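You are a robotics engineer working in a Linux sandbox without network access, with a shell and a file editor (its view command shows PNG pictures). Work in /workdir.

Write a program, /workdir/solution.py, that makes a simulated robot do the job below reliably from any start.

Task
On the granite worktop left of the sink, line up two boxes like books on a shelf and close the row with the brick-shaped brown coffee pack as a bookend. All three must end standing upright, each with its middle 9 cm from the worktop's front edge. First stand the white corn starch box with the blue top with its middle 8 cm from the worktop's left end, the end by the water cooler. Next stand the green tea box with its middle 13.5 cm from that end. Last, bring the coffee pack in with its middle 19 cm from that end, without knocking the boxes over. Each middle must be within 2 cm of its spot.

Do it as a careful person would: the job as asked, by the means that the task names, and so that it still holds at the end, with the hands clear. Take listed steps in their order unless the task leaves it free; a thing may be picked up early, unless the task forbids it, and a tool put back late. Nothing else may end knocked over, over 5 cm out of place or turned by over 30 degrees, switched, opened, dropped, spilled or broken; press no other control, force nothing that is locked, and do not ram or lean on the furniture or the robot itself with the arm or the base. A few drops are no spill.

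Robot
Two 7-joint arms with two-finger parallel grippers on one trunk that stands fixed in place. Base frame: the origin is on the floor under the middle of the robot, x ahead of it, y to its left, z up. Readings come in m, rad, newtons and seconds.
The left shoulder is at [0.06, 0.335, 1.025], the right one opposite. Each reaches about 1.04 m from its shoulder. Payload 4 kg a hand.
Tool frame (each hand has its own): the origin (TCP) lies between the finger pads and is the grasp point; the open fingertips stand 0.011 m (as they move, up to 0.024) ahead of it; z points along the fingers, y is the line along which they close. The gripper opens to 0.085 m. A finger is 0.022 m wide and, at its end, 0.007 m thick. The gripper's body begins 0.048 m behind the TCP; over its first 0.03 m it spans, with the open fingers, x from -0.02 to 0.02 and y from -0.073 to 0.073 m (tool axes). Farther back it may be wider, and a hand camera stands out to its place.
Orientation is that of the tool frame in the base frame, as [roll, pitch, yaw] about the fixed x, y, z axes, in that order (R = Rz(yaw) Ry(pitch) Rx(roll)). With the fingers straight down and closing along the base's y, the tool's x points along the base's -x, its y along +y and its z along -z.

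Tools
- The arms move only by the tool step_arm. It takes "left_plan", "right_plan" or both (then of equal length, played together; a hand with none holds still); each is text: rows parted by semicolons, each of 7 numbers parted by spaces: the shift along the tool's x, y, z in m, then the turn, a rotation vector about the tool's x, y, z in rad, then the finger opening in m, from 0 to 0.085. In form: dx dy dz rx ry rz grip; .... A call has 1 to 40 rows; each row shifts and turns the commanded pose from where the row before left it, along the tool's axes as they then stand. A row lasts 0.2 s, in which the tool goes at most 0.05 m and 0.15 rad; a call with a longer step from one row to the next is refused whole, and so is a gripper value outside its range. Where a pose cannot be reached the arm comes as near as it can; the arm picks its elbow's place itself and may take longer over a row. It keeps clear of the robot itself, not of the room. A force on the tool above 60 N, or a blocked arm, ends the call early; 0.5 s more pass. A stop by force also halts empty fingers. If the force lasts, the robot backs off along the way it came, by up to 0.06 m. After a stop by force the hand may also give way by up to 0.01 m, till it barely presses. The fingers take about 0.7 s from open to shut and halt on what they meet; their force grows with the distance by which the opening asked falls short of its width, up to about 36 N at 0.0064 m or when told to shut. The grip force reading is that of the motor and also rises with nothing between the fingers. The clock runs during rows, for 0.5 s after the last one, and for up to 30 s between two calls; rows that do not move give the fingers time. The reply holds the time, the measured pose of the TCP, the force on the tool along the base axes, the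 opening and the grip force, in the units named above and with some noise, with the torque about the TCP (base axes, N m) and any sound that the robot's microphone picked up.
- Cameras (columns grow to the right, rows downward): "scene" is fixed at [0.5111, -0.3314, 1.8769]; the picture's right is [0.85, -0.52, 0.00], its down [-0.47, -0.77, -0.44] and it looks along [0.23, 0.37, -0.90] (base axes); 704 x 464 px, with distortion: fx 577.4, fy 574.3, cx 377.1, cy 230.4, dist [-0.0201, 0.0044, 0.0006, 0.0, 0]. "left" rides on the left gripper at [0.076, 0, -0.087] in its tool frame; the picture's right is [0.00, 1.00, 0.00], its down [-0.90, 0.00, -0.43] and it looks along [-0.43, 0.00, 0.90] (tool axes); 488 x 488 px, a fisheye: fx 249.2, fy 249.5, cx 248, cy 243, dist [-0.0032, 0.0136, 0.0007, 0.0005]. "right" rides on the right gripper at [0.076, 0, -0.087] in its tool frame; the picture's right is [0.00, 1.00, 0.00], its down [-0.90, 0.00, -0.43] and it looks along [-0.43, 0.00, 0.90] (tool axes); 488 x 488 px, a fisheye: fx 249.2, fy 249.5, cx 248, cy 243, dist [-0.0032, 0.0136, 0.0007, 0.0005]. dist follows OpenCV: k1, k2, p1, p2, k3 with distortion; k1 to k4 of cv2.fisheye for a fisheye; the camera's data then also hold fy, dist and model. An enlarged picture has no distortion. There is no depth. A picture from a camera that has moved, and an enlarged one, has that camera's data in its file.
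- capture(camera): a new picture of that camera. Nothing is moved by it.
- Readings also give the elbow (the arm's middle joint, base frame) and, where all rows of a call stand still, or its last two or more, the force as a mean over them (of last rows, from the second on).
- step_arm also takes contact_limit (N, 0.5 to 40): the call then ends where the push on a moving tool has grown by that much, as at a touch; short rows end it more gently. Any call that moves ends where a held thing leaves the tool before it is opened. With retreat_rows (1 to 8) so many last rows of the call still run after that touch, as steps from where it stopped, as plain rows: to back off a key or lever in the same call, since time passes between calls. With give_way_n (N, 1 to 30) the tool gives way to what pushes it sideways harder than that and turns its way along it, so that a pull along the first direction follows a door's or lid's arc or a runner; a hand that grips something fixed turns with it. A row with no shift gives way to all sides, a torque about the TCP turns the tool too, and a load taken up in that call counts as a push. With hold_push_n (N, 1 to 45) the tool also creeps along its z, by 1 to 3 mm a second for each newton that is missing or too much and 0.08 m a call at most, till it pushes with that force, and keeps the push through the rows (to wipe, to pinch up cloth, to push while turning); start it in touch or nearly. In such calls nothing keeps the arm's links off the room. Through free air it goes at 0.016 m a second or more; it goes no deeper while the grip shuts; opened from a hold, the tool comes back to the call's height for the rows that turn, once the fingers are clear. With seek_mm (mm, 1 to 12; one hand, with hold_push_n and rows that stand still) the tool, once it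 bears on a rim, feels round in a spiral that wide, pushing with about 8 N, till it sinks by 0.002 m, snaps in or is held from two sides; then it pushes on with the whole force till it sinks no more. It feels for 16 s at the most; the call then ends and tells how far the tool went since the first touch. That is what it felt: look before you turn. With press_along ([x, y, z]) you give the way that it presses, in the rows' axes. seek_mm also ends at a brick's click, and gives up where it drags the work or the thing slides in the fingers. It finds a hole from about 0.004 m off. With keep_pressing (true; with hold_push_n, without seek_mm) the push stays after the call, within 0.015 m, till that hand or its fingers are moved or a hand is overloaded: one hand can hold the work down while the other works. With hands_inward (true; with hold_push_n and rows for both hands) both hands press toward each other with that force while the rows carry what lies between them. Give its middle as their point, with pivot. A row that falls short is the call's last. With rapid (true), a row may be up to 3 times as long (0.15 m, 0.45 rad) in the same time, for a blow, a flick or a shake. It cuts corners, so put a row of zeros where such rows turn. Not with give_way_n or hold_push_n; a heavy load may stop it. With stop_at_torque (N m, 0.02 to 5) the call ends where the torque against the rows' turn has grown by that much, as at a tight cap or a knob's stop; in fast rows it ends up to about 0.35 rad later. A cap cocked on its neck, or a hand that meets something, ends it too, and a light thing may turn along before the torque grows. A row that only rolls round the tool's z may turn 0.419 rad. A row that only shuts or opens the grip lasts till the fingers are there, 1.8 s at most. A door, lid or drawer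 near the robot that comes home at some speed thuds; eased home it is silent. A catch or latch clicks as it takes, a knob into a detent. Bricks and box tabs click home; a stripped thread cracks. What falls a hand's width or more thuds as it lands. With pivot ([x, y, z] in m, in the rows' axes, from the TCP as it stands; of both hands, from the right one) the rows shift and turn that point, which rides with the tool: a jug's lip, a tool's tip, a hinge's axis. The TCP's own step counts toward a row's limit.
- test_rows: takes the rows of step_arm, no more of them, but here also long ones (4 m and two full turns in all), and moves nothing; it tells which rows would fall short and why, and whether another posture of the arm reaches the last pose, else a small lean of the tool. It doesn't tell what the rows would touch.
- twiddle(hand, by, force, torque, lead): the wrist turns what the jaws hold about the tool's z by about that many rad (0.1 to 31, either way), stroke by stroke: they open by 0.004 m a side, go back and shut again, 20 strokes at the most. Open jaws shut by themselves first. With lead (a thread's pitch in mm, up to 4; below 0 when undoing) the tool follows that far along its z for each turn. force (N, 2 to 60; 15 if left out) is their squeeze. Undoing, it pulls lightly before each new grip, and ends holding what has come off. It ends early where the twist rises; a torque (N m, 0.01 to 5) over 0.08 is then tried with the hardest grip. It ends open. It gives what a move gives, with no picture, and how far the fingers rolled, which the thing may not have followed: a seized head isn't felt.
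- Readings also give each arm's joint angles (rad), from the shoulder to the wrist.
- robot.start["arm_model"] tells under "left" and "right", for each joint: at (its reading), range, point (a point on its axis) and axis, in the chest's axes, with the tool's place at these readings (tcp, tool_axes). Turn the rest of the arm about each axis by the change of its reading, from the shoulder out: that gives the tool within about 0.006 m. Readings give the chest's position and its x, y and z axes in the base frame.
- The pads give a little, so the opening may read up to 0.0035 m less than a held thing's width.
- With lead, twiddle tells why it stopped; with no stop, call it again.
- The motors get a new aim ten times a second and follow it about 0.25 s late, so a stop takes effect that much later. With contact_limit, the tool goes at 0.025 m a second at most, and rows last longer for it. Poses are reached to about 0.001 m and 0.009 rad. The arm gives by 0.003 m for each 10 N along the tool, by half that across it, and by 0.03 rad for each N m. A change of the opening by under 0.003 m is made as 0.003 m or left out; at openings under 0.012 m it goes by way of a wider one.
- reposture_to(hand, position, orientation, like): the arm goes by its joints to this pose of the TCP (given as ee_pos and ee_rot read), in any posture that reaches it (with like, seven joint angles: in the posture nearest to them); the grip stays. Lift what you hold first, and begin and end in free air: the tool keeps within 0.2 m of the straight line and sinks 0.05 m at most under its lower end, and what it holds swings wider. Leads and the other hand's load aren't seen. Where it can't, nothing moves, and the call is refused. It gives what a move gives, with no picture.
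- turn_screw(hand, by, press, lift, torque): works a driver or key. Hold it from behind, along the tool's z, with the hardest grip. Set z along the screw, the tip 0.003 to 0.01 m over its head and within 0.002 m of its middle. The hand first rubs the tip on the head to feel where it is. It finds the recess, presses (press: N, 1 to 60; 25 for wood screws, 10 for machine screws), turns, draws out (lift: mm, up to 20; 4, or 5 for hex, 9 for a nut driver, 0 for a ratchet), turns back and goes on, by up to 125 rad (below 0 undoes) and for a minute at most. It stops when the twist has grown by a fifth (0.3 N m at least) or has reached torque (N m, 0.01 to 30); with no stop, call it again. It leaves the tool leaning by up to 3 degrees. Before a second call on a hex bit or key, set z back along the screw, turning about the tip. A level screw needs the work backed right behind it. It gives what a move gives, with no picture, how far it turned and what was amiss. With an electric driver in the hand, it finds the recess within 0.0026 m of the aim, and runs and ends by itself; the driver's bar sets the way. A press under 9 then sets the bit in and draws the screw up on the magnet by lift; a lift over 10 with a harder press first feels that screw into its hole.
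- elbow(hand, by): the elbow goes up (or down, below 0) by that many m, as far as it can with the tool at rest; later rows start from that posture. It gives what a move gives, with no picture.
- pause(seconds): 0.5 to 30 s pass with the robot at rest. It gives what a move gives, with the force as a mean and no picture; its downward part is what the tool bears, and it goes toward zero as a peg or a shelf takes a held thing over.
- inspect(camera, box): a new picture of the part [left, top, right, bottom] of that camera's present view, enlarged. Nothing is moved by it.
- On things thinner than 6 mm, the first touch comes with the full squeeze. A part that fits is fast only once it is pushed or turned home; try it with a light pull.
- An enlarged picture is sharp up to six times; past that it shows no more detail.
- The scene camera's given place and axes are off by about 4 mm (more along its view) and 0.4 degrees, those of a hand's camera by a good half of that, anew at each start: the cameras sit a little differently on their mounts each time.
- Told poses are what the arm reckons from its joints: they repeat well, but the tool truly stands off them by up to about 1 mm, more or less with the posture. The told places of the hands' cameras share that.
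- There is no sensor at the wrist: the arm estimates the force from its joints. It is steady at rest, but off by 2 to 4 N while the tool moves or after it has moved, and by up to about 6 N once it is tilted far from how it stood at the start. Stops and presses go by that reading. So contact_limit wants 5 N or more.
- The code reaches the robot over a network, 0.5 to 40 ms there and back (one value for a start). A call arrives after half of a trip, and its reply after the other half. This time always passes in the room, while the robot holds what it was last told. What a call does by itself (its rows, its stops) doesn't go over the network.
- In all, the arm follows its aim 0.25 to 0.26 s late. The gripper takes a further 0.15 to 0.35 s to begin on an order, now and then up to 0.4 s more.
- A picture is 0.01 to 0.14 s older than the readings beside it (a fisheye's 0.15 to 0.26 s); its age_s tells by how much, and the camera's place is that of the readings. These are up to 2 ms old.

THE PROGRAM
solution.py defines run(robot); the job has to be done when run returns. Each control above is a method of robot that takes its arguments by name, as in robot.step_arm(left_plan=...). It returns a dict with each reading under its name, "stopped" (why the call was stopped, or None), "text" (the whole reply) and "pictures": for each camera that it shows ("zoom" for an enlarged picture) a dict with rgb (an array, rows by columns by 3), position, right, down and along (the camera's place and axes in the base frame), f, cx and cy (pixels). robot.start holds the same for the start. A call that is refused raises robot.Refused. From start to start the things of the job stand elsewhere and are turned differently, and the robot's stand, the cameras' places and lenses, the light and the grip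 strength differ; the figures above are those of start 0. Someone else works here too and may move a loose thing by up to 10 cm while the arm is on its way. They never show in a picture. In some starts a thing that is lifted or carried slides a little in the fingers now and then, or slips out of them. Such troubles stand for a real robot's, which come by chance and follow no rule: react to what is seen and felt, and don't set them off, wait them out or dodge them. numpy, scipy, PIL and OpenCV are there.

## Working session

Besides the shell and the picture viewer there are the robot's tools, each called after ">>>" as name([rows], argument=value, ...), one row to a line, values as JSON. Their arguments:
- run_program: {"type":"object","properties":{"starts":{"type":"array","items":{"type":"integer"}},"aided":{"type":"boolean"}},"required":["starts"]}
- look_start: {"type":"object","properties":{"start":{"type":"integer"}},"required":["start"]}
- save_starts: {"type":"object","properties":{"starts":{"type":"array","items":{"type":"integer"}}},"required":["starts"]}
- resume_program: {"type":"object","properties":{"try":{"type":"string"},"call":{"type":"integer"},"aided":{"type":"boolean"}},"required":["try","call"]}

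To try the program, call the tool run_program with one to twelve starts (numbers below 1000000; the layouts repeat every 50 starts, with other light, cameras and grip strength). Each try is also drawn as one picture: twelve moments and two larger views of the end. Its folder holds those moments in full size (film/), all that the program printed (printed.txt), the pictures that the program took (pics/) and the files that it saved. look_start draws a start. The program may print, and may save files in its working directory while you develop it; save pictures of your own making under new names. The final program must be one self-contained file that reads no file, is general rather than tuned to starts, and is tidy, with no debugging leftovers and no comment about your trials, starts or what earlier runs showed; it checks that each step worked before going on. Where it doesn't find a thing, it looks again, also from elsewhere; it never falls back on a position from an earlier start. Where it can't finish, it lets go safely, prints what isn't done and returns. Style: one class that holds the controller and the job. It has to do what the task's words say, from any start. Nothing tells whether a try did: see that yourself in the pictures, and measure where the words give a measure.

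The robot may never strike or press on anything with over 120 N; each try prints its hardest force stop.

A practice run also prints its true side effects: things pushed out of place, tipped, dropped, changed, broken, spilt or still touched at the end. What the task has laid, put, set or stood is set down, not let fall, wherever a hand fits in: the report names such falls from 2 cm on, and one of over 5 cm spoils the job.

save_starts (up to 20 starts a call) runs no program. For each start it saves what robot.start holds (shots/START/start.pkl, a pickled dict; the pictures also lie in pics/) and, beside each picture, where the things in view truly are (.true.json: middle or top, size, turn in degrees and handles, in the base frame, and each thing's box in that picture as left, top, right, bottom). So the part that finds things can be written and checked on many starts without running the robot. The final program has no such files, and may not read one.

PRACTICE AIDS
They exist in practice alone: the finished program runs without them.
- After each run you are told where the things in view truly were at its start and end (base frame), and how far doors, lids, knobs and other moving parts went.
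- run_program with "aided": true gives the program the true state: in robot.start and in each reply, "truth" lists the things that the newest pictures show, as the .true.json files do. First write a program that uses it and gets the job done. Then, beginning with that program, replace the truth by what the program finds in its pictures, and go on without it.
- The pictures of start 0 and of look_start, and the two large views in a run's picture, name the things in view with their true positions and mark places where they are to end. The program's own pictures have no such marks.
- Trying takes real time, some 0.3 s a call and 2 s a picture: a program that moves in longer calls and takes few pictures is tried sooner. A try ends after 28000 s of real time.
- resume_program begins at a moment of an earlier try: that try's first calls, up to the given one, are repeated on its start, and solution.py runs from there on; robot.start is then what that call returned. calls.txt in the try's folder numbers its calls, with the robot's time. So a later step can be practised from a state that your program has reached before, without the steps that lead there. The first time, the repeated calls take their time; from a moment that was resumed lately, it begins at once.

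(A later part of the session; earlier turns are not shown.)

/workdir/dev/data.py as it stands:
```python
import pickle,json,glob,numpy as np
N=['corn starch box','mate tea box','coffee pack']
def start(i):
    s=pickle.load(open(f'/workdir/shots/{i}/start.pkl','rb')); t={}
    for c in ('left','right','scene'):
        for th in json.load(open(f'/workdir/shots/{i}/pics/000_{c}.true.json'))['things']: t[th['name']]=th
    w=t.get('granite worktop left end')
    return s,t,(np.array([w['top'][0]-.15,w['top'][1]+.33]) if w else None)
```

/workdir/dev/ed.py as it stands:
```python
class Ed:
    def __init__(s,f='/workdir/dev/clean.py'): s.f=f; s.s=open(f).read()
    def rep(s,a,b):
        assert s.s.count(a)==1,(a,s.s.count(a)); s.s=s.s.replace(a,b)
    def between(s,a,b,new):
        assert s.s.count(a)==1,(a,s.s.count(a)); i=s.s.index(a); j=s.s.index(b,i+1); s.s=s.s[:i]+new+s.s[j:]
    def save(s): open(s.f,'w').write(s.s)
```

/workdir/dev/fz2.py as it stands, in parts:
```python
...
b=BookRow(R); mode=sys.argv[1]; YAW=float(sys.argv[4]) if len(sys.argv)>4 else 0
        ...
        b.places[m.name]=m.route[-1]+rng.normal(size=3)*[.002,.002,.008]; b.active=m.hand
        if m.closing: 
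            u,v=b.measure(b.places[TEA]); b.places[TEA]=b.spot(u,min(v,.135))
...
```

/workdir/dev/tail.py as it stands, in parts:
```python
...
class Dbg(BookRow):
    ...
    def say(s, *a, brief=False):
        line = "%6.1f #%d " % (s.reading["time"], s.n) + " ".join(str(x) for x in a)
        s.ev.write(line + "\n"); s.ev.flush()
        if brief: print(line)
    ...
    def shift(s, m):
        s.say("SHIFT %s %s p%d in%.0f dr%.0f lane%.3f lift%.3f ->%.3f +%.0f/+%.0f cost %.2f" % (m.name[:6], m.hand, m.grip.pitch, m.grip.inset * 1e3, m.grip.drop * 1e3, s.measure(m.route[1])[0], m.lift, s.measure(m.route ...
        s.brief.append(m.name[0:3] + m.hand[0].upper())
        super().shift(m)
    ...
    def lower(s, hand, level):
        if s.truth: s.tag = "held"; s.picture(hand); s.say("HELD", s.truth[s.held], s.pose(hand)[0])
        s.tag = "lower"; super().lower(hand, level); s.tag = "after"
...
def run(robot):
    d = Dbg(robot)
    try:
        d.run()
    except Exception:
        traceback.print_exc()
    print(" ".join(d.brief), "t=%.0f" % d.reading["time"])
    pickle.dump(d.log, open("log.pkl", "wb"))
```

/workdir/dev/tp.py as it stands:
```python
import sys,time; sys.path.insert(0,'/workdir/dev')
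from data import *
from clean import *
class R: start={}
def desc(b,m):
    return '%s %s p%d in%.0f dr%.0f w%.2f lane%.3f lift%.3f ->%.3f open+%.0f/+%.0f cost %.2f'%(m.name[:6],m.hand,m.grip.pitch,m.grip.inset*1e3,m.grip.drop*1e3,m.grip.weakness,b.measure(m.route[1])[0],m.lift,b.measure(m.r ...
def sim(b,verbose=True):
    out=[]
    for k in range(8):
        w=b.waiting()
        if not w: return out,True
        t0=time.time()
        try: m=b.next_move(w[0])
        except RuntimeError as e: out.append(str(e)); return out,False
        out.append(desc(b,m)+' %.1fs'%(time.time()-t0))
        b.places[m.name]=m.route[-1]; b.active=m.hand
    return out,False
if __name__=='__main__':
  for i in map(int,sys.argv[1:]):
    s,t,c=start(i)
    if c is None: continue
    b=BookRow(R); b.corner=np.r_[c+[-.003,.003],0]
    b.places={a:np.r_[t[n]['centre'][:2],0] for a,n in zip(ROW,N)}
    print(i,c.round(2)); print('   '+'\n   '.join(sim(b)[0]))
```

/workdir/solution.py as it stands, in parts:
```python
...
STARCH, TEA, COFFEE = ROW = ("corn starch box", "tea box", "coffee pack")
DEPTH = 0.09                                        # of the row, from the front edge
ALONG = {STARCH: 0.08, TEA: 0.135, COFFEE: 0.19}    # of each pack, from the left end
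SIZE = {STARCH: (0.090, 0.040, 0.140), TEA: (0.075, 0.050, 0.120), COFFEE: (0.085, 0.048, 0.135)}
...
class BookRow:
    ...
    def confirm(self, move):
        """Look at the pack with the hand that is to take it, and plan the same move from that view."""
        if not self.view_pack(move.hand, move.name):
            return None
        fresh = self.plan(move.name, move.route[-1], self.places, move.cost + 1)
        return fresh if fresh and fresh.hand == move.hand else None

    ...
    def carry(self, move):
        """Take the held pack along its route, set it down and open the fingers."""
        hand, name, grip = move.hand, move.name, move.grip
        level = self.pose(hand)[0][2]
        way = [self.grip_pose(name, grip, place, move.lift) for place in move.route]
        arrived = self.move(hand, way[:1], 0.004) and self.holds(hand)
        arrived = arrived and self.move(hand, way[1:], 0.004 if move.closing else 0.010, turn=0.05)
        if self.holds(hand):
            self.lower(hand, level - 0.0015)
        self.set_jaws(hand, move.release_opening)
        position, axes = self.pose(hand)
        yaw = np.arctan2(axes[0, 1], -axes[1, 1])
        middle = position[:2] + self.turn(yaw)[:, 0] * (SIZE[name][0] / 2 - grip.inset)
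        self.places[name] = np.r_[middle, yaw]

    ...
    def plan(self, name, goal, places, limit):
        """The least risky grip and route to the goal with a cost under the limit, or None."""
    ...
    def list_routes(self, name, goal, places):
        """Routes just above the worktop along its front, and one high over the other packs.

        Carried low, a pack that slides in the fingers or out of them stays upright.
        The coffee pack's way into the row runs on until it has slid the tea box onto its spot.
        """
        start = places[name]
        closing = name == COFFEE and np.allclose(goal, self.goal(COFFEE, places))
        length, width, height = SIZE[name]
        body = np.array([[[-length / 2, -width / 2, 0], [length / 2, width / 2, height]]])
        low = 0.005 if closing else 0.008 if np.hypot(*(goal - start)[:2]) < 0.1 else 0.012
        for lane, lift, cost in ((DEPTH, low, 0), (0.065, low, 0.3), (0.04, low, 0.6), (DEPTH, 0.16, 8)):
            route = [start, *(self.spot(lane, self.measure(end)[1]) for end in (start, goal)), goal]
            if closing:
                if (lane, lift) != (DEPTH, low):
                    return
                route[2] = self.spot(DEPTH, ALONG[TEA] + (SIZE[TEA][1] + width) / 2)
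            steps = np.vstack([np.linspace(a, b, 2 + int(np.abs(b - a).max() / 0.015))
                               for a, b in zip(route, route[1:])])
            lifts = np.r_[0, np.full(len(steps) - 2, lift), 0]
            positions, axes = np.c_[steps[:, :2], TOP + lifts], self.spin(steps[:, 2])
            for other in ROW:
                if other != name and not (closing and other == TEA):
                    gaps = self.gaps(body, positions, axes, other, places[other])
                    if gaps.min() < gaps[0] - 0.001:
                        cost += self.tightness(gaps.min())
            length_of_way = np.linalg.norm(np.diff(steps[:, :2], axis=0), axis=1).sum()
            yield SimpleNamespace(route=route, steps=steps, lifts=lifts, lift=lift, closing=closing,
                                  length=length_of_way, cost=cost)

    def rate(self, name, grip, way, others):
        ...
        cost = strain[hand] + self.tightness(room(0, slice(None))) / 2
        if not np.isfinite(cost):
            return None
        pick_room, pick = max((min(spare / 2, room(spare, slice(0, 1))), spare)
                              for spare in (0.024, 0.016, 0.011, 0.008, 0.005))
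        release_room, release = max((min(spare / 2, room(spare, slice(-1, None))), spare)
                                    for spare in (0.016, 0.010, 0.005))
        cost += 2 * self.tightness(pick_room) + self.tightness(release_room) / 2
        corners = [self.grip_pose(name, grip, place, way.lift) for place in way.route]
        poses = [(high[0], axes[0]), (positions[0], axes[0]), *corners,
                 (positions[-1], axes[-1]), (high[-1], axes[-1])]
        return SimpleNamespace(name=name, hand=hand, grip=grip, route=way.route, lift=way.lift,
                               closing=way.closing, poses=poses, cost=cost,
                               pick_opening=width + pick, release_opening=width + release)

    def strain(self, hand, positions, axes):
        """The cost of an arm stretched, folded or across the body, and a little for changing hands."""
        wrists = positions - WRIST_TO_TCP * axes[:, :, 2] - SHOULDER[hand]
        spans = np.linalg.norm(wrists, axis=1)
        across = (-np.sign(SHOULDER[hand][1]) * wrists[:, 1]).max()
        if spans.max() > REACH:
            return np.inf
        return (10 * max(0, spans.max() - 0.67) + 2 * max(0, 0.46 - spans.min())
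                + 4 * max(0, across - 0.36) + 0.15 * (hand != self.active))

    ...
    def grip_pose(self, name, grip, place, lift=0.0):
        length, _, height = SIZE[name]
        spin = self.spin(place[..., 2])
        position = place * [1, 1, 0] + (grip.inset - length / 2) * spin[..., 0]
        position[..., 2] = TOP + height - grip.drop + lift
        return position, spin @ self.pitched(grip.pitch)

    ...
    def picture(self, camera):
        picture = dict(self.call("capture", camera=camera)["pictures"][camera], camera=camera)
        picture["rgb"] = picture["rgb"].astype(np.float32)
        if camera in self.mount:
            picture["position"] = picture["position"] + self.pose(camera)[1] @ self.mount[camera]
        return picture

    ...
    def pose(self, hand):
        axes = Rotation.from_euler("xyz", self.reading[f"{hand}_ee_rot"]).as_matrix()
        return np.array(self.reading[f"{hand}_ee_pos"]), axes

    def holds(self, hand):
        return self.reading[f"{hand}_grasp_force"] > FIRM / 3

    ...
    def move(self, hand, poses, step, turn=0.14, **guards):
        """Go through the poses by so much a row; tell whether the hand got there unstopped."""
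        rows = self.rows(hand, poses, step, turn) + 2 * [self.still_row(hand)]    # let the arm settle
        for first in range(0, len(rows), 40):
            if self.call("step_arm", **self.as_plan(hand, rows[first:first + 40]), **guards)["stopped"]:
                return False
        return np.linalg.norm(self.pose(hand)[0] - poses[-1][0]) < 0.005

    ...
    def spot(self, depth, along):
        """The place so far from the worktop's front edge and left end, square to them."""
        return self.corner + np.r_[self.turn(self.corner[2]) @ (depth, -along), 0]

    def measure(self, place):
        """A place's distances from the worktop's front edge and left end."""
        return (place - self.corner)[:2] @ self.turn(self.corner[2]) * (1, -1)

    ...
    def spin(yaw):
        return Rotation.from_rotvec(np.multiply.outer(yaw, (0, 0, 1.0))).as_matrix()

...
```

>>> run_program(starts=[79,106,20,65,7,54,12,69], aided=true)

```text
start 79: the program ran to its end; ended at 296 s after 192 calls; force stops 0; side effects: none; picture: runs/014_start79/film.png
truly, at the start (base frame, m): corn starch box middle [0.734, -0.089, 0.97], turned 0.0 degrees; granite worktop left end top [0.78, -0.12, 0.9], turned -90.0 degrees; mate tea box middle [0.699, -0.152, 0.96], turned 0.0 degrees; coffee pack middle [0.744, -0.267, 0.967], turned 0.0 degrees
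truly, at the end (base frame, m): corn starch box middle [0.713, 0.136, 0.97], turned 0.0 degrees; granite worktop left end top [0.78, -0.12, 0.9], turned -90.0 degrees; mate tea box middle [0.713, 0.079, 0.96], turned 1.0 degrees; coffee pack middle [0.717, 0.025, 0.967], turned 1.0 degrees; steel flask lid middle [0.915, -0.11, 1.065], turned -90.0 degrees
truly, parts that move: sandwich toaster switch turns from -10 (shut) to 10 (open) degrees: -10 at the start, -10 to -10 on the way, -10 at the end; sandwich toaster lid turns from 0 (shut) to 96 (open) degrees: -0 at the start, -0 to -0 on the way, -0 at the end
  33.9 #15 FAKE tea box [ 0.016 -0.018  0.   ]
  37.7 #17 FORGOT ['tea box']
  50.2 #22 FAKE tea box [ 0.013 -0.007  0.   ]
  57.0 #26 NEAR tea box False
 182.5 #90 FAKE tea box [0.03  0.003 0.   ]
All three stand on their spots.
teaR teaR teaR8 corR10 teaR8 teaR9 cofR19 cofR19 t=296

start 106: the program ran to its end; ended at 282 s after 187 calls; force stops 0; side effects: none; picture: runs/014_start106/film.png
truly, at the start (base frame, m): corn starch box middle [0.778, 0.066, 0.97], turned 0.0 degrees; granite worktop left end top [0.88, -0.02, 0.9], turned -90.0 degrees; mate tea box middle [0.778, -0.073, 0.96], turned 0.0 degrees; coffee pack middle [0.877, -0.134, 0.967], turned 0.0 degrees
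truly, at the end (base frame, m): corn starch box middle [0.815, 0.236, 0.97], turned 1.0 degrees; granite worktop left end top [0.88, -0.02, 0.9], turned -90.0 degrees; mate tea box middle [0.813, 0.178, 0.96], turned 1.0 degrees; coffee pack middle [0.818, 0.124, 0.967], turned 1.0 degrees
truly, parts that move: sandwich toaster switch turns from -10 (shut) to 10 (open) degrees: -10 at the start, -10 to -10 on the way, -10 at the end; sandwich toaster lid turns from 0 (shut) to 96 (open) degrees: -0 at the start, -0 to -0 on the way, -0 at the end; sink cabinet top drawer slides from 0 (shut) to 360 (open) mm: 0 at the start, 0 to 0 on the way, 0 at the end; sink cabinet second drawer slides from 0 (shut) to 360 (open) mm: 0 at the start, 0 to 0 on the way, 0 at the end
  31.8 #16 FAKE corn starch box [ 0.059 -0.033  0.   ]
  36.6 #20 NEAR corn starch box False
 140.3 #70 FAKE tea box [-0.049 -0.008  0.   ]
 143.8 #72 FORGOT ['tea box']
 194.9 #100 FAKE coffee pack [-0.042  0.014  0.   ]
 197.2 #102 FORGOT ['coffee pack']
All three stand on their spots.
corL corL10 teaL8 teaL teaL8 cofR cofR16 cofL16 t=282

start 20: the program ran to its end; ended at 363 s after 227 calls; force stops 0; side effects: none; picture: runs/014_start20/film.png
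truly, at the start (base frame, m): corn starch box middle [0.862, -0.013, 0.97], turned 0.0 degrees; granite worktop left end top [0.88, -0.07, 0.9], turned -90.0 degrees; mate tea box middle [0.908, -0.12, 0.96], turned 0.0 degrees; coffee pack middle [0.965, -0.312, 0.967], turned 0.0 degrees
truly, at the end (base frame, m): corn starch box middle [0.815, 0.183, 0.97], turned 0.0 degrees; granite worktop left end top [0.88, -0.07, 0.9], turned -90.0 degrees; mate tea box middle [0.811, 0.127, 0.96], turned 0.0 degrees; coffee pack middle [0.817, 0.074, 0.967], turned 0.0 degrees
truly, parts that move: sandwich toaster switch turns from -10 (shut) to 10 (open) degrees: -10 at the start, -10 to -10 on the way, -10 at the end; sandwich toaster lid turns from 0 (shut) to 96 (open) degrees: -0 at the start, -0 to -0 on the way, -0 at the end; sink cabinet second drawer slides from 0 (shut) to 360 (open) mm: 0 at the start, 0 to 0 on the way, 0 at the end
 123.7 #62 FAKE tea box [-0.01   0.031  0.   ]
 126.0 #64 FORGOT ['tea box']
 134.0 #69 FAKE tea box [-0.014 -0.029  0.   ]
 139.5 #73 NEAR tea box False
 150.2 #80 FAKE tea box [-0.039  0.047  0.   ]
 155.7 #84 NEAR tea box False
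All three stand on their spots.
corL12 corL10 teaR teaR teaR teaR10 teaL9 cofR17 cofL15 t=363

start 65: the program ran to its end; ended at 316 s after 151 calls; force stops 0; side effects: none; picture: runs/014_start65/film.png
truly, at the start (base frame, m): corn starch box middle [0.808, -0.079, 0.97], turned 0.0 degrees; mate tea box middle [0.847, -0.138, 0.96], turned 0.0 degrees; coffee pack middle [0.859, -0.204, 0.967], turned 0.0 degrees
truly, at the end (base frame, m): corn starch box middle [0.766, 0.183, 0.97], turned 0.0 degrees; granite worktop left end top [0.83, -0.07, 0.9], turned -90.0 degrees; mate tea box middle [0.765, 0.12, 0.961], turned 0.0 degrees; coffee pack middle [0.766, 0.068, 0.967], turned 0.0 degrees
truly, parts that move: sandwich toaster switch turns from -10 (shut) to 10 (open) degrees: -10 at the start, -10 to -10 on the way, -10 at the end; sandwich toaster lid turns from 0 (shut) to 96 (open) degrees: -0 at the start, -0 to -0 on the way, -0 at the end; sink cabinet second drawer slides from 0 (shut) to 360 (open) mm: 0 at the start, 0 to 0 on the way, 0 at the end
 118.9 #40 FAKE tea box [-0.012  0.008  0.   ]
 125.1 #44 NEAR tea box False
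 129.2 #47 FAKE tea box [-0.015  0.044  0.   ]
 259.6 #94 FAKE coffee pack [-0.039 -0.007  0.   ]
All three stand on their spots.
corL12 teaL teaR8 cofR15 cofL15 t=316

start 7: the program ran to its end; ended at 289 s after 202 calls; force stops 0; side effects: none; picture: runs/014_start7/film.png
truly, at the start (base frame, m): corn starch box middle [0.725, -0.11, 0.97], turned 0.0 degrees; granite worktop left end top [0.83, -0.12, 0.9], turned -90.0 degrees; mate tea box middle [0.727, -0.204, 0.96], turned 0.0 degrees; coffee pack middle [0.88, -0.249, 0.967], turned 0.0 degrees
truly, at the end (base frame, m): corn starch box middle [0.769, 0.134, 0.97], turned 0.0 degrees; granite worktop left end top [0.83, -0.12, 0.9], turned -90.0 degrees; mate tea box middle [0.763, 0.077, 0.96], turned 0.0 degrees; coffee pack middle [0.767, 0.023, 0.967], turned 0.0 degrees
truly, parts that move: sandwich toaster switch turns from -10 (shut) to 10 (open) degrees: -10 at the start, -10 to -10 on the way, -10 at the end; sandwich toaster lid turns from 0 (shut) to 96 (open) degrees: -0 at the start, -0 to -0 on the way, -0 at the end; sink cabinet second drawer slides from 0 (shut) to 360 (open) mm: 0 at the start, 0 to 0 on the way, 0 at the end
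  31.5 #18 FAKE corn starch box [ 0.076 -0.02   0.   ]
  36.6 #22 NEAR corn starch box False
  90.4 #53 FAKE tea box [0.019 0.004 0.   ]
  92.8 #55 FORGOT ['tea box']
 100.3 #60 FAKE tea box [-0.017 -0.031  0.   ]
 105.8 #64 NEAR tea box False
All three stand on their spots.
corR corR8 teaR teaR teaR8 teaL8 cofR9 cofR9 t=289

start 54: the program ran to its end; ended at 286 s after 196 calls; force stops 0; side effects: none; picture: runs/014_start54/film.png
truly, at the start (base frame, m): corn starch box middle [0.786, -0.012, 0.97], turned 0.0 degrees; granite worktop left end top [0.78, -0.07, 0.9], turned -90.0 degrees; mate tea box middle [0.844, -0.137, 0.96], turned 0.0 degrees; coffee pack middle [0.849, -0.318, 0.967], turned 0.0 degrees
truly, at the end (base frame, m): corn starch box middle [0.724, 0.182, 0.97], turned -1.0 degrees; granite worktop left end top [0.78, -0.07, 0.9], turned -90.0 degrees; mate tea box middle [0.716, 0.124, 0.96], turned -1.0 degrees; coffee pack middle [0.711, 0.069, 0.967], turned -1.0 degrees; white saucer middle [0.88, 0.15, 0.91], turned -90.0 degrees
truly, parts that move: sandwich toaster switch turns from -10 (shut) to 10 (open) degrees: -10 at the start, -10 to -10 on the way, -10 at the end; sandwich toaster lid turns from 0 (shut) to 96 (open) degrees: -0 at the start, -0 to -0 on the way, -0 at the end; sink cabinet second drawer slides from 0 (shut) to 360 (open) mm: 0 at the start, 0 to 0 on the way, 0 at the end
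  32.5 #19 FAKE corn starch box [0.046 0.021 0.   ]
  34.8 #21 FORGOT ['corn starch box']
  39.3 #26 FAKE corn starch box [-0.008 -0.009  0.   ]
  43.6 #30 NEAR corn starch box False
  48.1 #35 FAKE corn starch box [0.034 0.015 0.   ]
  52.7 #39 NEAR corn starch box False
All three stand on their spots.
corL corL corL corL7 teaR10 teaL10 cofR15 cofR14 t=286

start 12: the program ran to its end; ended at 361 s after 220 calls; force stops 0; side effects: none; picture: runs/014_start12/film.png
truly, at the start (base frame, m): corn starch box middle [0.683, 0.013, 0.97], turned 0.0 degrees; granite worktop left end top [0.78, -0.02, 0.9], turned -90.0 degrees; mate tea box middle [0.831, -0.129, 0.96], turned 0.0 degrees; coffee pack middle [0.822, -0.247, 0.967], turned 0.0 degrees
truly, at the end (base frame, m): corn starch box middle [0.714, 0.233, 0.97], turned 0.0 degrees; granite worktop left end top [0.78, -0.02, 0.9], turned -90.0 degrees; mate tea box middle [0.714, 0.179, 0.96], turned 0.0 degrees; coffee pack middle [0.717, 0.123, 0.967], turned 0.0 degrees; white saucer middle [0.88, 0.2, 0.91], turned -90.0 degrees
truly, parts that move: sandwich toaster switch turns from -10 (shut) to 10 (open) degrees: -10 at the start, -10 to -10 on the way, -10 at the end; sandwich toaster lid turns from 0 (shut) to 96 (open) degrees: -0 at the start, -0 to -0 on the way, -0 at the end; sink cabinet second drawer slides from 0 (shut) to 360 (open) mm: 0 at the start, 0 to 0 on the way, 0 at the end; sink cabinet top drawer slides from 0 (shut) to 360 (open) mm: 0 at the start, 0 to 0 on the way, 0 at the end
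  78.0 #40 FAKE tea box [0.017 0.088 0.   ]
  80.5 #42 FORGOT ['tea box']
  97.5 #49 FAKE tea box [-0.018  0.004  0.   ]
 103.2 #53 NEAR tea box False
 114.2 #58 FAKE tea box [-0.016 -0.026  0.   ]
 120.1 #62 NEAR tea box False
All three stand on their spots.
corL8 teaL teaR teaR teaR7 teaL7 teaL7 cofR15 cofL16 t=360

start 69: the program ran to its end; ended at 279 s after 174 calls; force stops 0; side effects: none; picture: runs/014_start69/film.png
truly, at the start (base frame, m): corn starch box middle [0.833, -0.041, 0.97], turned 0.0 degrees; granite worktop left end top [0.88, -0.12, 0.9], turned -90.0 degrees; mate tea box middle [0.845, -0.134, 0.96], turned 0.0 degrees; coffee pack middle [0.857, -0.241, 0.967], turned 0.0 degrees
truly, at the end (base frame, m): corn starch box middle [0.815, 0.134, 0.97], turned 0.0 degrees; granite worktop left end top [0.88, -0.12, 0.9], turned -90.0 degrees; mate tea box middle [0.815, 0.076, 0.96], turned -1.0 degrees; coffee pack middle [0.82, 0.023, 0.967], turned 0.0 degrees
truly, parts that move: sandwich toaster switch turns from -10 (shut) to 10 (open) degrees: -10 at the start, -10 to -10 on the way, -10 at the end; sandwich toaster lid turns from 0 (shut) to 96 (open) degrees: -0 at the start, -0 to -0 on the way, -0 at the end; sink cabinet second drawer slides from 0 (shut) to 360 (open) mm: 0 at the start, 0 to 0 on the way, 0 at the end
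  89.7 #38 FAKE tea box [-0.025 -0.006  0.   ]
  95.5 #42 NEAR tea box False
 147.8 #68 FAKE tea box [ 0.034 -0.077  0.   ]
 153.9 #72 NEAR tea box False
 160.2 #77 FAKE tea box [ 0.001 -0.016  0.   ]
All three stand on their spots.
corL8 teaR teaR7 teaL teaL8 cofR15 cofR14 t=279
```

```bash
cd /workdir && sed -n '/SHIFT coffee left/,$p' runs/014_start65/events.txt | grep -vE "NEAR" | sed 's/ j \[[^]]*\] el \[[^]]*\]//' | cut -c1-230; python - <<'E'
import glob,pickle
for d in sorted(glob.glob('/workdir/runs/009*')+glob.glob('/workdir/runs/01[014]*')):
    t=pickle.load(open(d+'/log.pkl','rb'))[-1]['truth']
    tl=[t[n]['tilt'] for n in ('corn starch box','tea box','coffee pack')]
    if any(tl): print(d,tl)
E
grep -h "TRUTH tea box" runs/0{09,10,11,14}*/events.txt | awk '$NF>=2' | wc -l
```

```text
 273.4 #100 SHIFT coffee left p90 in12 dr1 lane0.090 lift0.005 ->0.190 +24/+16 cost 2.12
 276.7 #101 step l [0.7339 0.0227 1.1201] F [1.0, 1.0, 2.2] w 0.0719 0.0
 279.3 #103 step l [0.7334 0.0226 1.0944] F [1.1, 0.5, 3.8] w 0.0719 0.0
 286.9 #106 step l [0.7335 0.0231 1.0359] F [1.0, 0.8, 3.8] w 0.0719 0.1
 289.2 #109 step l [0.7334 0.0229 1.0362] F [0.6, 1.0, 4.1] w 0.0475 15.2
 289.2 #109 TAKE coffee pack True 0.0475 15.2 asked 0.0435
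 290.3 #110 step l [0.7338 0.0227 1.0381] F [1.0, 1.0, 0.2] w 0.0475 14.2
 294.9 #111 TRUTH tea box [0.765, 0.117, 0.96] 0.0 -> [0.765, 0.12, 0.961] 0.0 3
 294.9 #111 TRUTH coffee pack [0.766, 0.023, 0.969] -1.0 -> [0.766, 0.071, 0.969] 0.0 3
 294.9 #111 step l [0.7363 0.0739 1.0408] F [0.9, 0.6, 4.6] w 0.0475 17.5
 294.9 #112 HELD {'name': 'coffee pack', 'centre': [0.766, 0.071, 0.969], 'size': [0.085, 0.048, 0.135], 'yaw': 0.0, 'tilt': 3, 'foot_top_z': [0.9, 1.037]} [0.7363 0.0739 1.0408]
 297.2 #113 step l [0.7365 0.0723 1.0399] F [0.2, -0.2, 9.7] w 0.0475 17.0
 299.4 #114 step l [0.7365 0.0706 1.039 ] F [-1.2, -2.3, 14.4] w 0.0475 16.5
 301.6 #115 step l [0.7364 0.0707 1.0388] F [1.1, -0.2, 2.3] w 0.064 0.1
 304.7 #116 step l [0.7374 0.071  1.1096] F [1.4, -0.4, 2.4] w 0.064 0.0
 306.0 #117 step l [0.7375 0.0714 1.1198] F [1.5, 0.8, 3.0] w 0.064 0.2
 308.6 #118 step l [0.6823 0.0698 1.1299] F [0.4, 0.0, 2.3] w 0.0851 0.1
 308.6 #119 VIEW left [('corn s', '-0.4 -1.0 -0.1deg'), ('tea bo', '-0.4 +1.7 -0.5deg'), ('coffee', '-1.5 -1.0 -0.7deg')]
 310.4 #120 step l [0.679  0.1229 1.1299] F [1.1, -1.1, 3.3] w 0.0851 0.1
 310.4 #121 VIEW left [('corn s', '-0.9 -0.4 +0.1deg'), ('tea bo', '-0.3 +1.9 -0.0deg'), ('coffee', '-1.1 -0.3 -0.0deg')]
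 313.3 #122 step l [0.5798 0.39   1.129 ] F [-0.5, -0.4, 1.5] w 0.0851 0.0
 315.8 #123 repo l [0.58   0.3901 1.1295] F [0.2, -0.2, 0.9] w 0.0851 0.0
/workdir/runs/014_start65 [0, 3, 0]
8
```

```bash
cd /workdir/dev && cp clean.py clean_014.py && python - <<'E'
from ed import Ed
e=Ed()
e.rep('self.plan(move.name, move.route[-1], self.places','self.plan(move.name, move.goal, self.places')
e.rep('''        way = [self.grip_pose(name, grip, place, move.lift) for place in move.route]
        arrived = self.move(hand, way[:1], 0.004) and self.holds(hand)
        arrived = arrived and self.move(hand, way[1:], 0.004 if move.closing else 0.010, turn=0.05)
''','''        if self.move(hand, move.carried[:1], 0.004) and self.holds(hand):
            self.move(hand, move.carried[1:], move.step, turn=5 * move.step)
''')
e.rep('''        The coffee pack's way into the row runs on until it has slid the tea box onto its spot.
''','''        The coffee pack's way into the row is a closing one: it slides the tea box onto its spot.
''')
e.rep('''        for lane, lift, cost in ((DEPTH, low, 0), (0.065, low, 0.3), (0.04, low, 0.6), (DEPTH, 0.16, 8)):
''','''        lanes = ((DEPTH, low, 0), (0.065, low, 0.3), (0.04, low, 0.6), (DEPTH, 0.16, 8))
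        for lane, lift, cost in lanes[:1] if closing else lanes:
''')
e.rep('''            if closing:
                if (lane, lift) != (DEPTH, low):
                    return
                route[2] = self.spot(DEPTH, ALONG[TEA] + (SIZE[TEA][1] + width) / 2)
''','')
e.between('''        corners = [self.grip_pose(name, grip, place, way.lift)''','''    def strain(''','''        carried = [self.grip_pose(name, grip, place, way.lift) for place in way.route]
        if way.closing:     # foot first, which slides the tea box instead of tipping it
            lean = Rotation.from_rotvec(0.05 * self.spin(self.corner[2])[:, 0]).as_matrix()
            carried[1:-1] = [(position, lean @ upright) for position, upright in carried[1:-1]]
        poses = [(high[0], axes[0]), (positions[0], axes[0]), *carried,
                 (positions[-1], axes[-1]), (high[-1], axes[-1])]
        return SimpleNamespace(name=name, hand=hand, grip=grip, goal=way.route[-1], cost=cost,
                               poses=poses, carried=carried, step=0.004 if way.closing else 0.010,
                               pick_opening=width + pick, release_opening=width + release)

''')
e.save()
e=Ed('/workdir/dev/tail.py')
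e.rep('s.measure(m.route[1])[0], m.lift, s.measure(m.route[-1])[1]','s.measure(np.r_[m.carried[1][0][:2], 0])[0] + SIZE[m.name][0] / 2 - m.grip.inset, m.carried[0][0][2] - m.poses[1][0][2], s.measure(m.goal)[1]')
e.rep('''        if s.truth: s.tag = "held"; s.picture(hand); s.say("HELD", s.truth[s.held], s.pose(hand)[0])''','''        if s.truth: s.tag = "held"; s.picture(hand); s.say("HELD", s.truth[s.held], s.pose(hand)[0])''')
e.rep('''print(" ".join(d.brief), "t=%.0f" % d.reading["time"])''','''print(" ".join(d.brief), "t=%.0f" % d.reading["time"], [d.truth[n]["tilt"] for n in ROW if n in d.truth])''')
e.save()
e=Ed('/workdir/dev/tp.py')
e.rep("b.measure(m.route[1])[0],m.lift,b.measure(m.route[-1])[1]","b.measure(np.r_[m.carried[1][0][:2],0])[0]+SIZE[m.name][0]/2-m.grip.inset,m.carried[0][0][2]-m.poses[1][0][2],b.measure(m.goal)[1]")
e.rep("m.route[-1]; b.active","m.goal; b.active")
e.save()
E
sed -i 's/m.route\[-1\]/m.goal/; s/if m.closing:/if m.step<.005:/' fz2.py; python tp.py 15 9; cat clean.py tail.py > ../solution.py; sed -n '/def carry/,/def lower/p;/def list_routes/,/def strain/p' clean.py
```

```text
15 [0.68 0.26]
   corn s left p60 in18 dr20 w0.09 lane0.090 lift0.012 ->0.080 open+24/+16 cost 0.75 0.1s
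   tea bo left p90 in-6 dr28 w0.82 lane0.090 lift0.012 ->0.145 open+8/+5 cost 5.65 25.3s
   coffee right p70 in21 dr20 w0.09 lane0.090 lift0.012 ->0.240 open+24/+10 cost 0.72 2.0s
   coffee left p90 in15 dr1 w0.80 lane0.090 lift0.005 ->0.190 open+24/+16 cost 2.06 0.1s
9 [0.73 0.21]
   corn s left p70 in21 dr20 w0.09 lane0.090 lift0.012 ->0.080 open+24/+16 cost 0.63 0.0s
   tea bo right p50 in18 dr20 w0.13 lane0.090 lift0.012 ->0.220 open+24/+16 cost 0.83 3.9s
   tea bo left p90 in0 dr28 w0.65 lane0.090 lift0.008 ->0.145 open+24/+5 cost 1.77 0.2s
   coffee right p70 in21 dr20 w0.09 lane0.090 lift0.012 ->0.240 open+24/+10 cost 0.77 2.1s
   coffee right p90 in15 dr1 w0.80 lane0.090 lift0.005 ->0.190 open+24/+16 cost 1.90 0.1s
    def carry(self, move):
        """Take the held pack along its route, set it down and open the fingers."""
        hand, name, grip = move.hand, move.name, move.grip
        level = self.pose(hand)[0][2]
        if self.move(hand, move.carried[:1], 0.004) and self.holds(hand):
            self.move(hand, move.carried[1:], move.step, turn=5 * move.step)
        if self.holds(hand):
            self.lower(hand, level - 0.0015)
        self.set_jaws(hand, move.release_opening)
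        position, axes = self.pose(hand)
        yaw = np.arctan2(axes[0, 1], -axes[1, 1])
        middle = position[:2] + self.turn(yaw)[:, 0] * (SIZE[name][0] / 2 - grip.inset)
        self.places[name] = np.r_[middle, yaw]

    def lower(self, hand, level):
    def list_routes(self, name, goal, places):
        """Routes just above the worktop along its front, and one high over the other packs.

        Carried low, a pack that slides in the fingers or out of them stays upright.
        The coffee pack's way into the row is a closing one: it slides the tea box onto its spot.
        """
        start = places[name]
        closing = name == COFFEE and np.allclose(goal, self.goal(COFFEE, places))
        length, width, height = SIZE[name]
        body = np.array([[[-length / 2, -width / 2, 0], [length / 2, width / 2, height]]])
        low = 0.005 if closing else 0.008 if np.hypot(*(goal - start)[:2]) < 0.1 else 0.012
        lanes = ((DEPTH, low, 0), (0.065, low, 0.3), (0.04, low, 0.6), (DEPTH, 0.16, 8))
        for lane, lift, cost in lanes[:1] if closing else lanes:
            route = [start, *(self.spot(lane, self.measure(end)[1]) for end in (start, goal)), goal]
            steps = np.vstack([np.linspace(a, b, 2 + int(np.abs(b - a).max() / 0.015))
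                               for a, b in zip(route, route[1:])])
            lifts = np.r_[0, np.full(len(steps) - 2, lift), 0]
            positions, axes = np.c_[steps[:, :2], TOP + lifts], self.spin(steps[:, 2])
            for other in ROW:
                if other != name and not (closing and other == TEA):
                    gaps = self.gaps(body, positions, axes, other, places[other])
                    if gaps.min() < gaps[0] - 0.001:
                        cost += self.tightness(gaps.min())
            length_of_way = np.linalg.norm(np.diff(steps[:, :2], axis=0), axis=1).sum()
            yield SimpleNamespace(route=route, steps=steps, lifts=lifts, lift=lift, closing=closing,
                                  length=length_of_way, cost=cost)

    def rate(self, name, grip, way, others):
        """Choose hand and openings for a grip and route; the cost tells how tight it gets."""
        width = SIZE[name][1]
        positions, axes = self.grip_pose(name, grip, way.steps, way.lifts)
        high = np.c_[positions[:, :2], np.maximum(positions[:, 2], TRAVEL)]
        strain = {hand: self.strain(hand, np.vstack([positions, high]), np.vstack([axes, axes]))
                  for hand in REST if (hand, grip.pitch) not in self.barred}
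        hand = min(strain, key=strain.get, default=None)
        if hand is None or not np.isfinite(strain[hand]):
            return None

        def room(spare, part):
            boxes = self.hand_boxes(width + spare)
            return min(self.gaps(boxes, positions[part], axes[part], other, place).min()
                       for other, place in others.items())

        cost = strain[hand] + self.tightness(room(0, slice(None))) / 2
        if not np.isfinite(cost):
            return None
        pick_room, pick = max((min(spare / 2, room(spare, slice(0, 1))), spare)
                              for spare in (0.024, 0.016, 0.011, 0.008, 0.005))
        release_room, release = max((min(spare / 2, room(spare, slice(-1, None))), spare)
                                    for spare in (0.016, 0.010, 0.005))
        cost += 2 * self.tightness(pick_room) + self.tightness(release_room) / 2
        carried = [self.grip_pose(name, grip, place, way.lift) for place in way.route]
        if way.closing:     # foot first, which slides the tea box instead of tipping it
            lean = Rotation.from_rotvec(0.05 * self.spin(self.corner[2])[:, 0]).as_matrix()
            carried[1:-1] = [(position, lean @ upright) for position, upright in carried[1:-1]]
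        poses = [(high[0], axes[0]), (positions[0], axes[0]), *carried,
                 (positions[-1], axes[-1]), (high[-1], axes[-1])]
        return SimpleNamespace(name=name, hand=hand, grip=grip, goal=way.route[-1], cost=cost,
                               poses=poses, carried=carried, step=0.004 if way.closing else 0.010,
                               pick_opening=width + pick, release_opening=width + release)

    def strain(self, hand, positions, axes):
```

>>> run_program(starts=[65,20,12,79,50,54,5,7], aided=true)

```text
start 65: the program ran to its end; ended at 249 s after 128 calls; force stops 0; side effects: none; picture: runs/015_start65/film.png
truly, at the start (base frame, m): corn starch box middle [0.808, -0.079, 0.97], turned 0.0 degrees; mate tea box middle [0.847, -0.138, 0.96], turned 0.0 degrees; coffee pack middle [0.859, -0.204, 0.967], turned 0.0 degrees
truly, at the end (base frame, m): corn starch box middle [0.766, 0.183, 0.97], turned 0.0 degrees; granite worktop left end top [0.83, -0.07, 0.9], turned -90.0 degrees; mate tea box middle [0.766, 0.119, 0.96], turned 1.0 degrees; coffee pack middle [0.765, 0.07, 0.967], turned 1.0 degrees
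truly, parts that move: sandwich toaster switch turns from -10 (shut) to 10 (open) degrees: -10 at the start, -10 to -10 on the way, -10 at the end; sandwich toaster lid turns from 0 (shut) to 96 (open) degrees: -0 at the start, -0 to -0 on the way, -0 at the end; sink cabinet second drawer slides from 0 (shut) to 360 (open) mm: 0 at the start, 0 to 0 on the way, 0 at the end
All three stand on their spots.
corL12 teaL8 cofR16 cofL15 t=249 [0, 0, 0]

start 20: the program ran to its end; ended at 317 s after 183 calls; force stops 0; side effects: none; picture: runs/015_start20/film.png
truly, at the start (base frame, m): corn starch box middle [0.862, -0.013, 0.97], turned 0.0 degrees; granite worktop left end top [0.88, -0.07, 0.9], turned -90.0 degrees; mate tea box middle [0.908, -0.12, 0.96], turned 0.0 degrees; coffee pack middle [0.965, -0.312, 0.967], turned 0.0 degrees
truly, at the end (base frame, m): corn starch box middle [0.814, 0.185, 0.97], turned 0.0 degrees; granite worktop left end top [0.88, -0.07, 0.9], turned -90.0 degrees; mate tea box middle [0.813, 0.129, 0.96], turned 0.0 degrees; coffee pack middle [0.817, 0.074, 0.967], turned 0.0 degrees
truly, parts that move: sandwich toaster switch turns from -10 (shut) to 10 (open) degrees: -10 at the start, -10 to -10 on the way, -10 at the end; sandwich toaster lid turns from 0 (shut) to 96 (open) degrees: -0 at the start, -0 to -0 on the way, -0 at the end; sink cabinet second drawer slides from 0 (shut) to 360 (open) mm: 0 at the start, 0 to 0 on the way, 0 at the end; sink cabinet top drawer slides from 0 (shut) to 360 (open) mm: 0 at the start, 0 to 0 on the way, 0 at the end
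All three stand on their spots.
corL8 teaR9 teaL9 teaL8 cofR18 cofL15 t=317 [0, 0, 0]

start 12: the program ran to its end; ended at 258 s after 158 calls; force stops 0; side effects: none; picture: runs/015_start12/film.png
truly, at the start (base frame, m): corn starch box middle [0.683, 0.013, 0.97], turned 0.0 degrees; granite worktop left end top [0.78, -0.02, 0.9], turned -90.0 degrees; mate tea box middle [0.831, -0.129, 0.96], turned 0.0 degrees; coffee pack middle [0.822, -0.247, 0.967], turned 0.0 degrees
truly, at the end (base frame, m): corn starch box middle [0.714, 0.233, 0.97], turned -1.0 degrees; granite worktop left end top [0.78, -0.02, 0.9], turned -90.0 degrees; mate tea box middle [0.714, 0.171, 0.96], turned 0.0 degrees; coffee pack middle [0.715, 0.121, 0.967], turned -1.0 degrees; white saucer middle [0.88, 0.2, 0.91], turned -90.0 degrees
truly, parts that move: sandwich toaster switch turns from -10 (shut) to 10 (open) degrees: -10 at the start, -10 to -10 on the way, -10 at the end; sandwich toaster lid turns from 0 (shut) to 96 (open) degrees: -0 at the start, -0 to -0 on the way, -0 at the end; sink cabinet second drawer slides from 0 (shut) to 360 (open) mm: 0 at the start, 0 to 0 on the way, 0 at the end
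All three stand on their spots.
corL8 teaL12 teaL10 cofR16 cofL15 t=258 [0, 1, 0]

start 79: the program ran to its end; ended at 260 s after 164 calls; force stops 0; side effects: none; picture: runs/015_start79/film.png
truly, at the start (base frame, m): corn starch box middle [0.734, -0.089, 0.97], turned 0.0 degrees; granite worktop left end top [0.78, -0.12, 0.9], turned -90.0 degrees; mate tea box middle [0.699, -0.152, 0.96], turned 0.0 degrees; coffee pack middle [0.744, -0.267, 0.967], turned 0.0 degrees
truly, at the end (base frame, m): corn starch box middle [0.715, 0.135, 0.97], turned 1.0 degrees; granite worktop left end top [0.78, -0.12, 0.9], turned -90.0 degrees; mate tea box middle [0.716, 0.079, 0.96], turned 0.0 degrees; coffee pack middle [0.719, 0.023, 0.967], turned 0.0 degrees; steel flask lid middle [0.915, -0.11, 1.065], turned -90.0 degrees
truly, parts that move: sandwich toaster switch turns from -10 (shut) to 10 (open) degrees: -10 at the start, -10 to -10 on the way, -10 at the end; sandwich toaster lid turns from 0 (shut) to 96 (open) degrees: -0 at the start, -0 to -0 on the way, -0 at the end
All three stand on their spots.
teaR8 corR9 teaR8 teaR10 cofR19 cofR19 t=260 [0, 0, 0]

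start 50: the program ran to its end; ended at 228 s after 131 calls; force stops 0; side effects: none; picture: runs/015_start50/film.png
truly, at the start (base frame, m): corn starch box middle [0.818, 0.001, 0.97], turned 0.0 degrees; granite worktop left end top [0.83, -0.02, 0.9], turned -90.0 degrees; mate tea box middle [0.806, -0.094, 0.96], turned 0.0 degrees; coffee pack middle [0.724, -0.283, 0.967], turned 0.0 degrees
truly, at the end (base frame, m): corn starch box middle [0.774, 0.233, 0.97], turned 0.0 degrees; granite worktop left end top [0.83, -0.02, 0.9], turned -90.0 degrees; mate tea box middle [0.765, 0.179, 0.96], turned 1.0 degrees; coffee pack middle [0.768, 0.124, 0.967], turned 1.0 degrees
truly, parts that move: sandwich toaster switch turns from -10 (shut) to 10 (open) degrees: -10 at the start, -10 to -10 on the way, -10 at the end; sandwich toaster lid turns from 0 (shut) to 96 (open) degrees: -0 at the start, -0 to -0 on the way, -0 at the end; sink cabinet top drawer slides from 0 (shut) to 360 (open) mm: 0 at the start, 0 to 0 on the way, 0 at the end; sink cabinet second drawer slides from 0 (shut) to 360 (open) mm: 0 at the start, 0 to 0 on the way, 0 at the end
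All three stand on their spots.
corL14 teaL8 cofR17 cofL19 t=228 [0, 0, 0]

start 54: the program ran to its end; ended at 260 s after 154 calls; force stops 0; side effects: none; picture: runs/015_start54/film.png
truly, at the start (base frame, m): corn starch box middle [0.786, -0.012, 0.97], turned 0.0 degrees; granite worktop left end top [0.78, -0.07, 0.9], turned -90.0 degrees; mate tea box middle [0.844, -0.137, 0.96], turned 0.0 degrees; coffee pack middle [0.849, -0.318, 0.967], turned 0.0 degrees
truly, at the end (base frame, m): corn starch box middle [0.716, 0.184, 0.97], turned 0.0 degrees; granite worktop left end top [0.78, -0.07, 0.9], turned -90.0 degrees; mate tea box middle [0.71, 0.124, 0.96], turned -1.0 degrees; coffee pack middle [0.717, 0.069, 0.967], turned -1.0 degrees; white saucer middle [0.88, 0.15, 0.91], turned -90.0 degrees
truly, parts that move: sandwich toaster switch turns from -10 (shut) to 10 (open) degrees: -10 at the start, -10 to -10 on the way, -10 at the end; sandwich toaster lid turns from 0 (shut) to 96 (open) degrees: -0 at the start, -0 to -0 on the way, -0 at the end; sink cabinet second drawer slides from 0 (shut) to 360 (open) mm: 0 at the start, 0 to 0 on the way, 0 at the end
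All three stand on their spots.
corL7 teaR8 teaL8 cofR17 cofR15 t=260 [0, 0, 0]

start 5: the program ran to its end; ended at 264 s after 155 calls; force stops 0; side effects: none; picture: runs/015_start5/film.png
truly, at the start (base frame, m): corn starch box middle [0.799, 0.028, 0.97], turned 0.0 degrees; granite worktop left end top [0.83, -0.02, 0.9], turned -90.0 degrees; mate tea box middle [0.799, -0.072, 0.96], turned 0.0 degrees; coffee pack middle [0.912, -0.179, 0.967], turned 0.0 degrees
truly, at the end (base frame, m): corn starch box middle [0.766, 0.232, 0.97], turned 0.0 degrees; granite worktop left end top [0.83, -0.02, 0.9], turned -90.0 degrees; mate tea box middle [0.762, 0.178, 0.96], turned 0.0 degrees; coffee pack middle [0.77, 0.123, 0.967], turned 0.0 degrees
truly, parts that move: sandwich toaster switch turns from -10 (shut) to 10 (open) degrees: -10 at the start, -10 to -10 on the way, -10 at the end; sandwich toaster lid turns from 0 (shut) to 96 (open) degrees: -0 at the start, -0 to -0 on the way, -0 at the end; sink cabinet second drawer slides from 0 (shut) to 360 (open) mm: 0 at the start, 0 to 0 on the way, 0 at the end
All three stand on their spots.
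corL8 teaL11 teaL8 cofR17 cofL21 t=264 [0, 0, 0]

start 7: the program ran to its end; ended at 252 s after 158 calls; force stops 0; side effects: none; picture: runs/015_start7/film.png
truly, at the start (base frame, m): corn starch box middle [0.725, -0.11, 0.97], turned 0.0 degrees; granite worktop left end top [0.83, -0.12, 0.9], turned -90.0 degrees; mate tea box middle [0.727, -0.204, 0.96], turned 0.0 degrees; coffee pack middle [0.88, -0.249, 0.967], turned 0.0 degrees
truly, at the end (base frame, m): corn starch box middle [0.768, 0.133, 0.97], turned -1.0 degrees; granite worktop left end top [0.83, -0.12, 0.9], turned -90.0 degrees; mate tea box middle [0.766, 0.078, 0.96], turned 0.0 degrees; coffee pack middle [0.768, 0.022, 0.967], turned 0.0 degrees
truly, parts that move: sandwich toaster switch turns from -10 (shut) to 10 (open) degrees: -10 at the start, -10 to -10 on the way, -10 at the end; sandwich toaster lid turns from 0 (shut) to 96 (open) degrees: -0 at the start, -0 to -0 on the way, -0 at the end; sink cabinet top drawer slides from 0 (shut) to 360 (open) mm: 0 at the start, 0 to 0 on the way, 0 at the end; sink cabinet second drawer slides from 0 (shut) to 360 (open) mm: 0 at the start, 0 to 0 on the way, 0 at the end
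All three stand on their spots.
corR8 teaR8 teaL8 cofR8 cofR9 t=252 [0, 0, 0]
```

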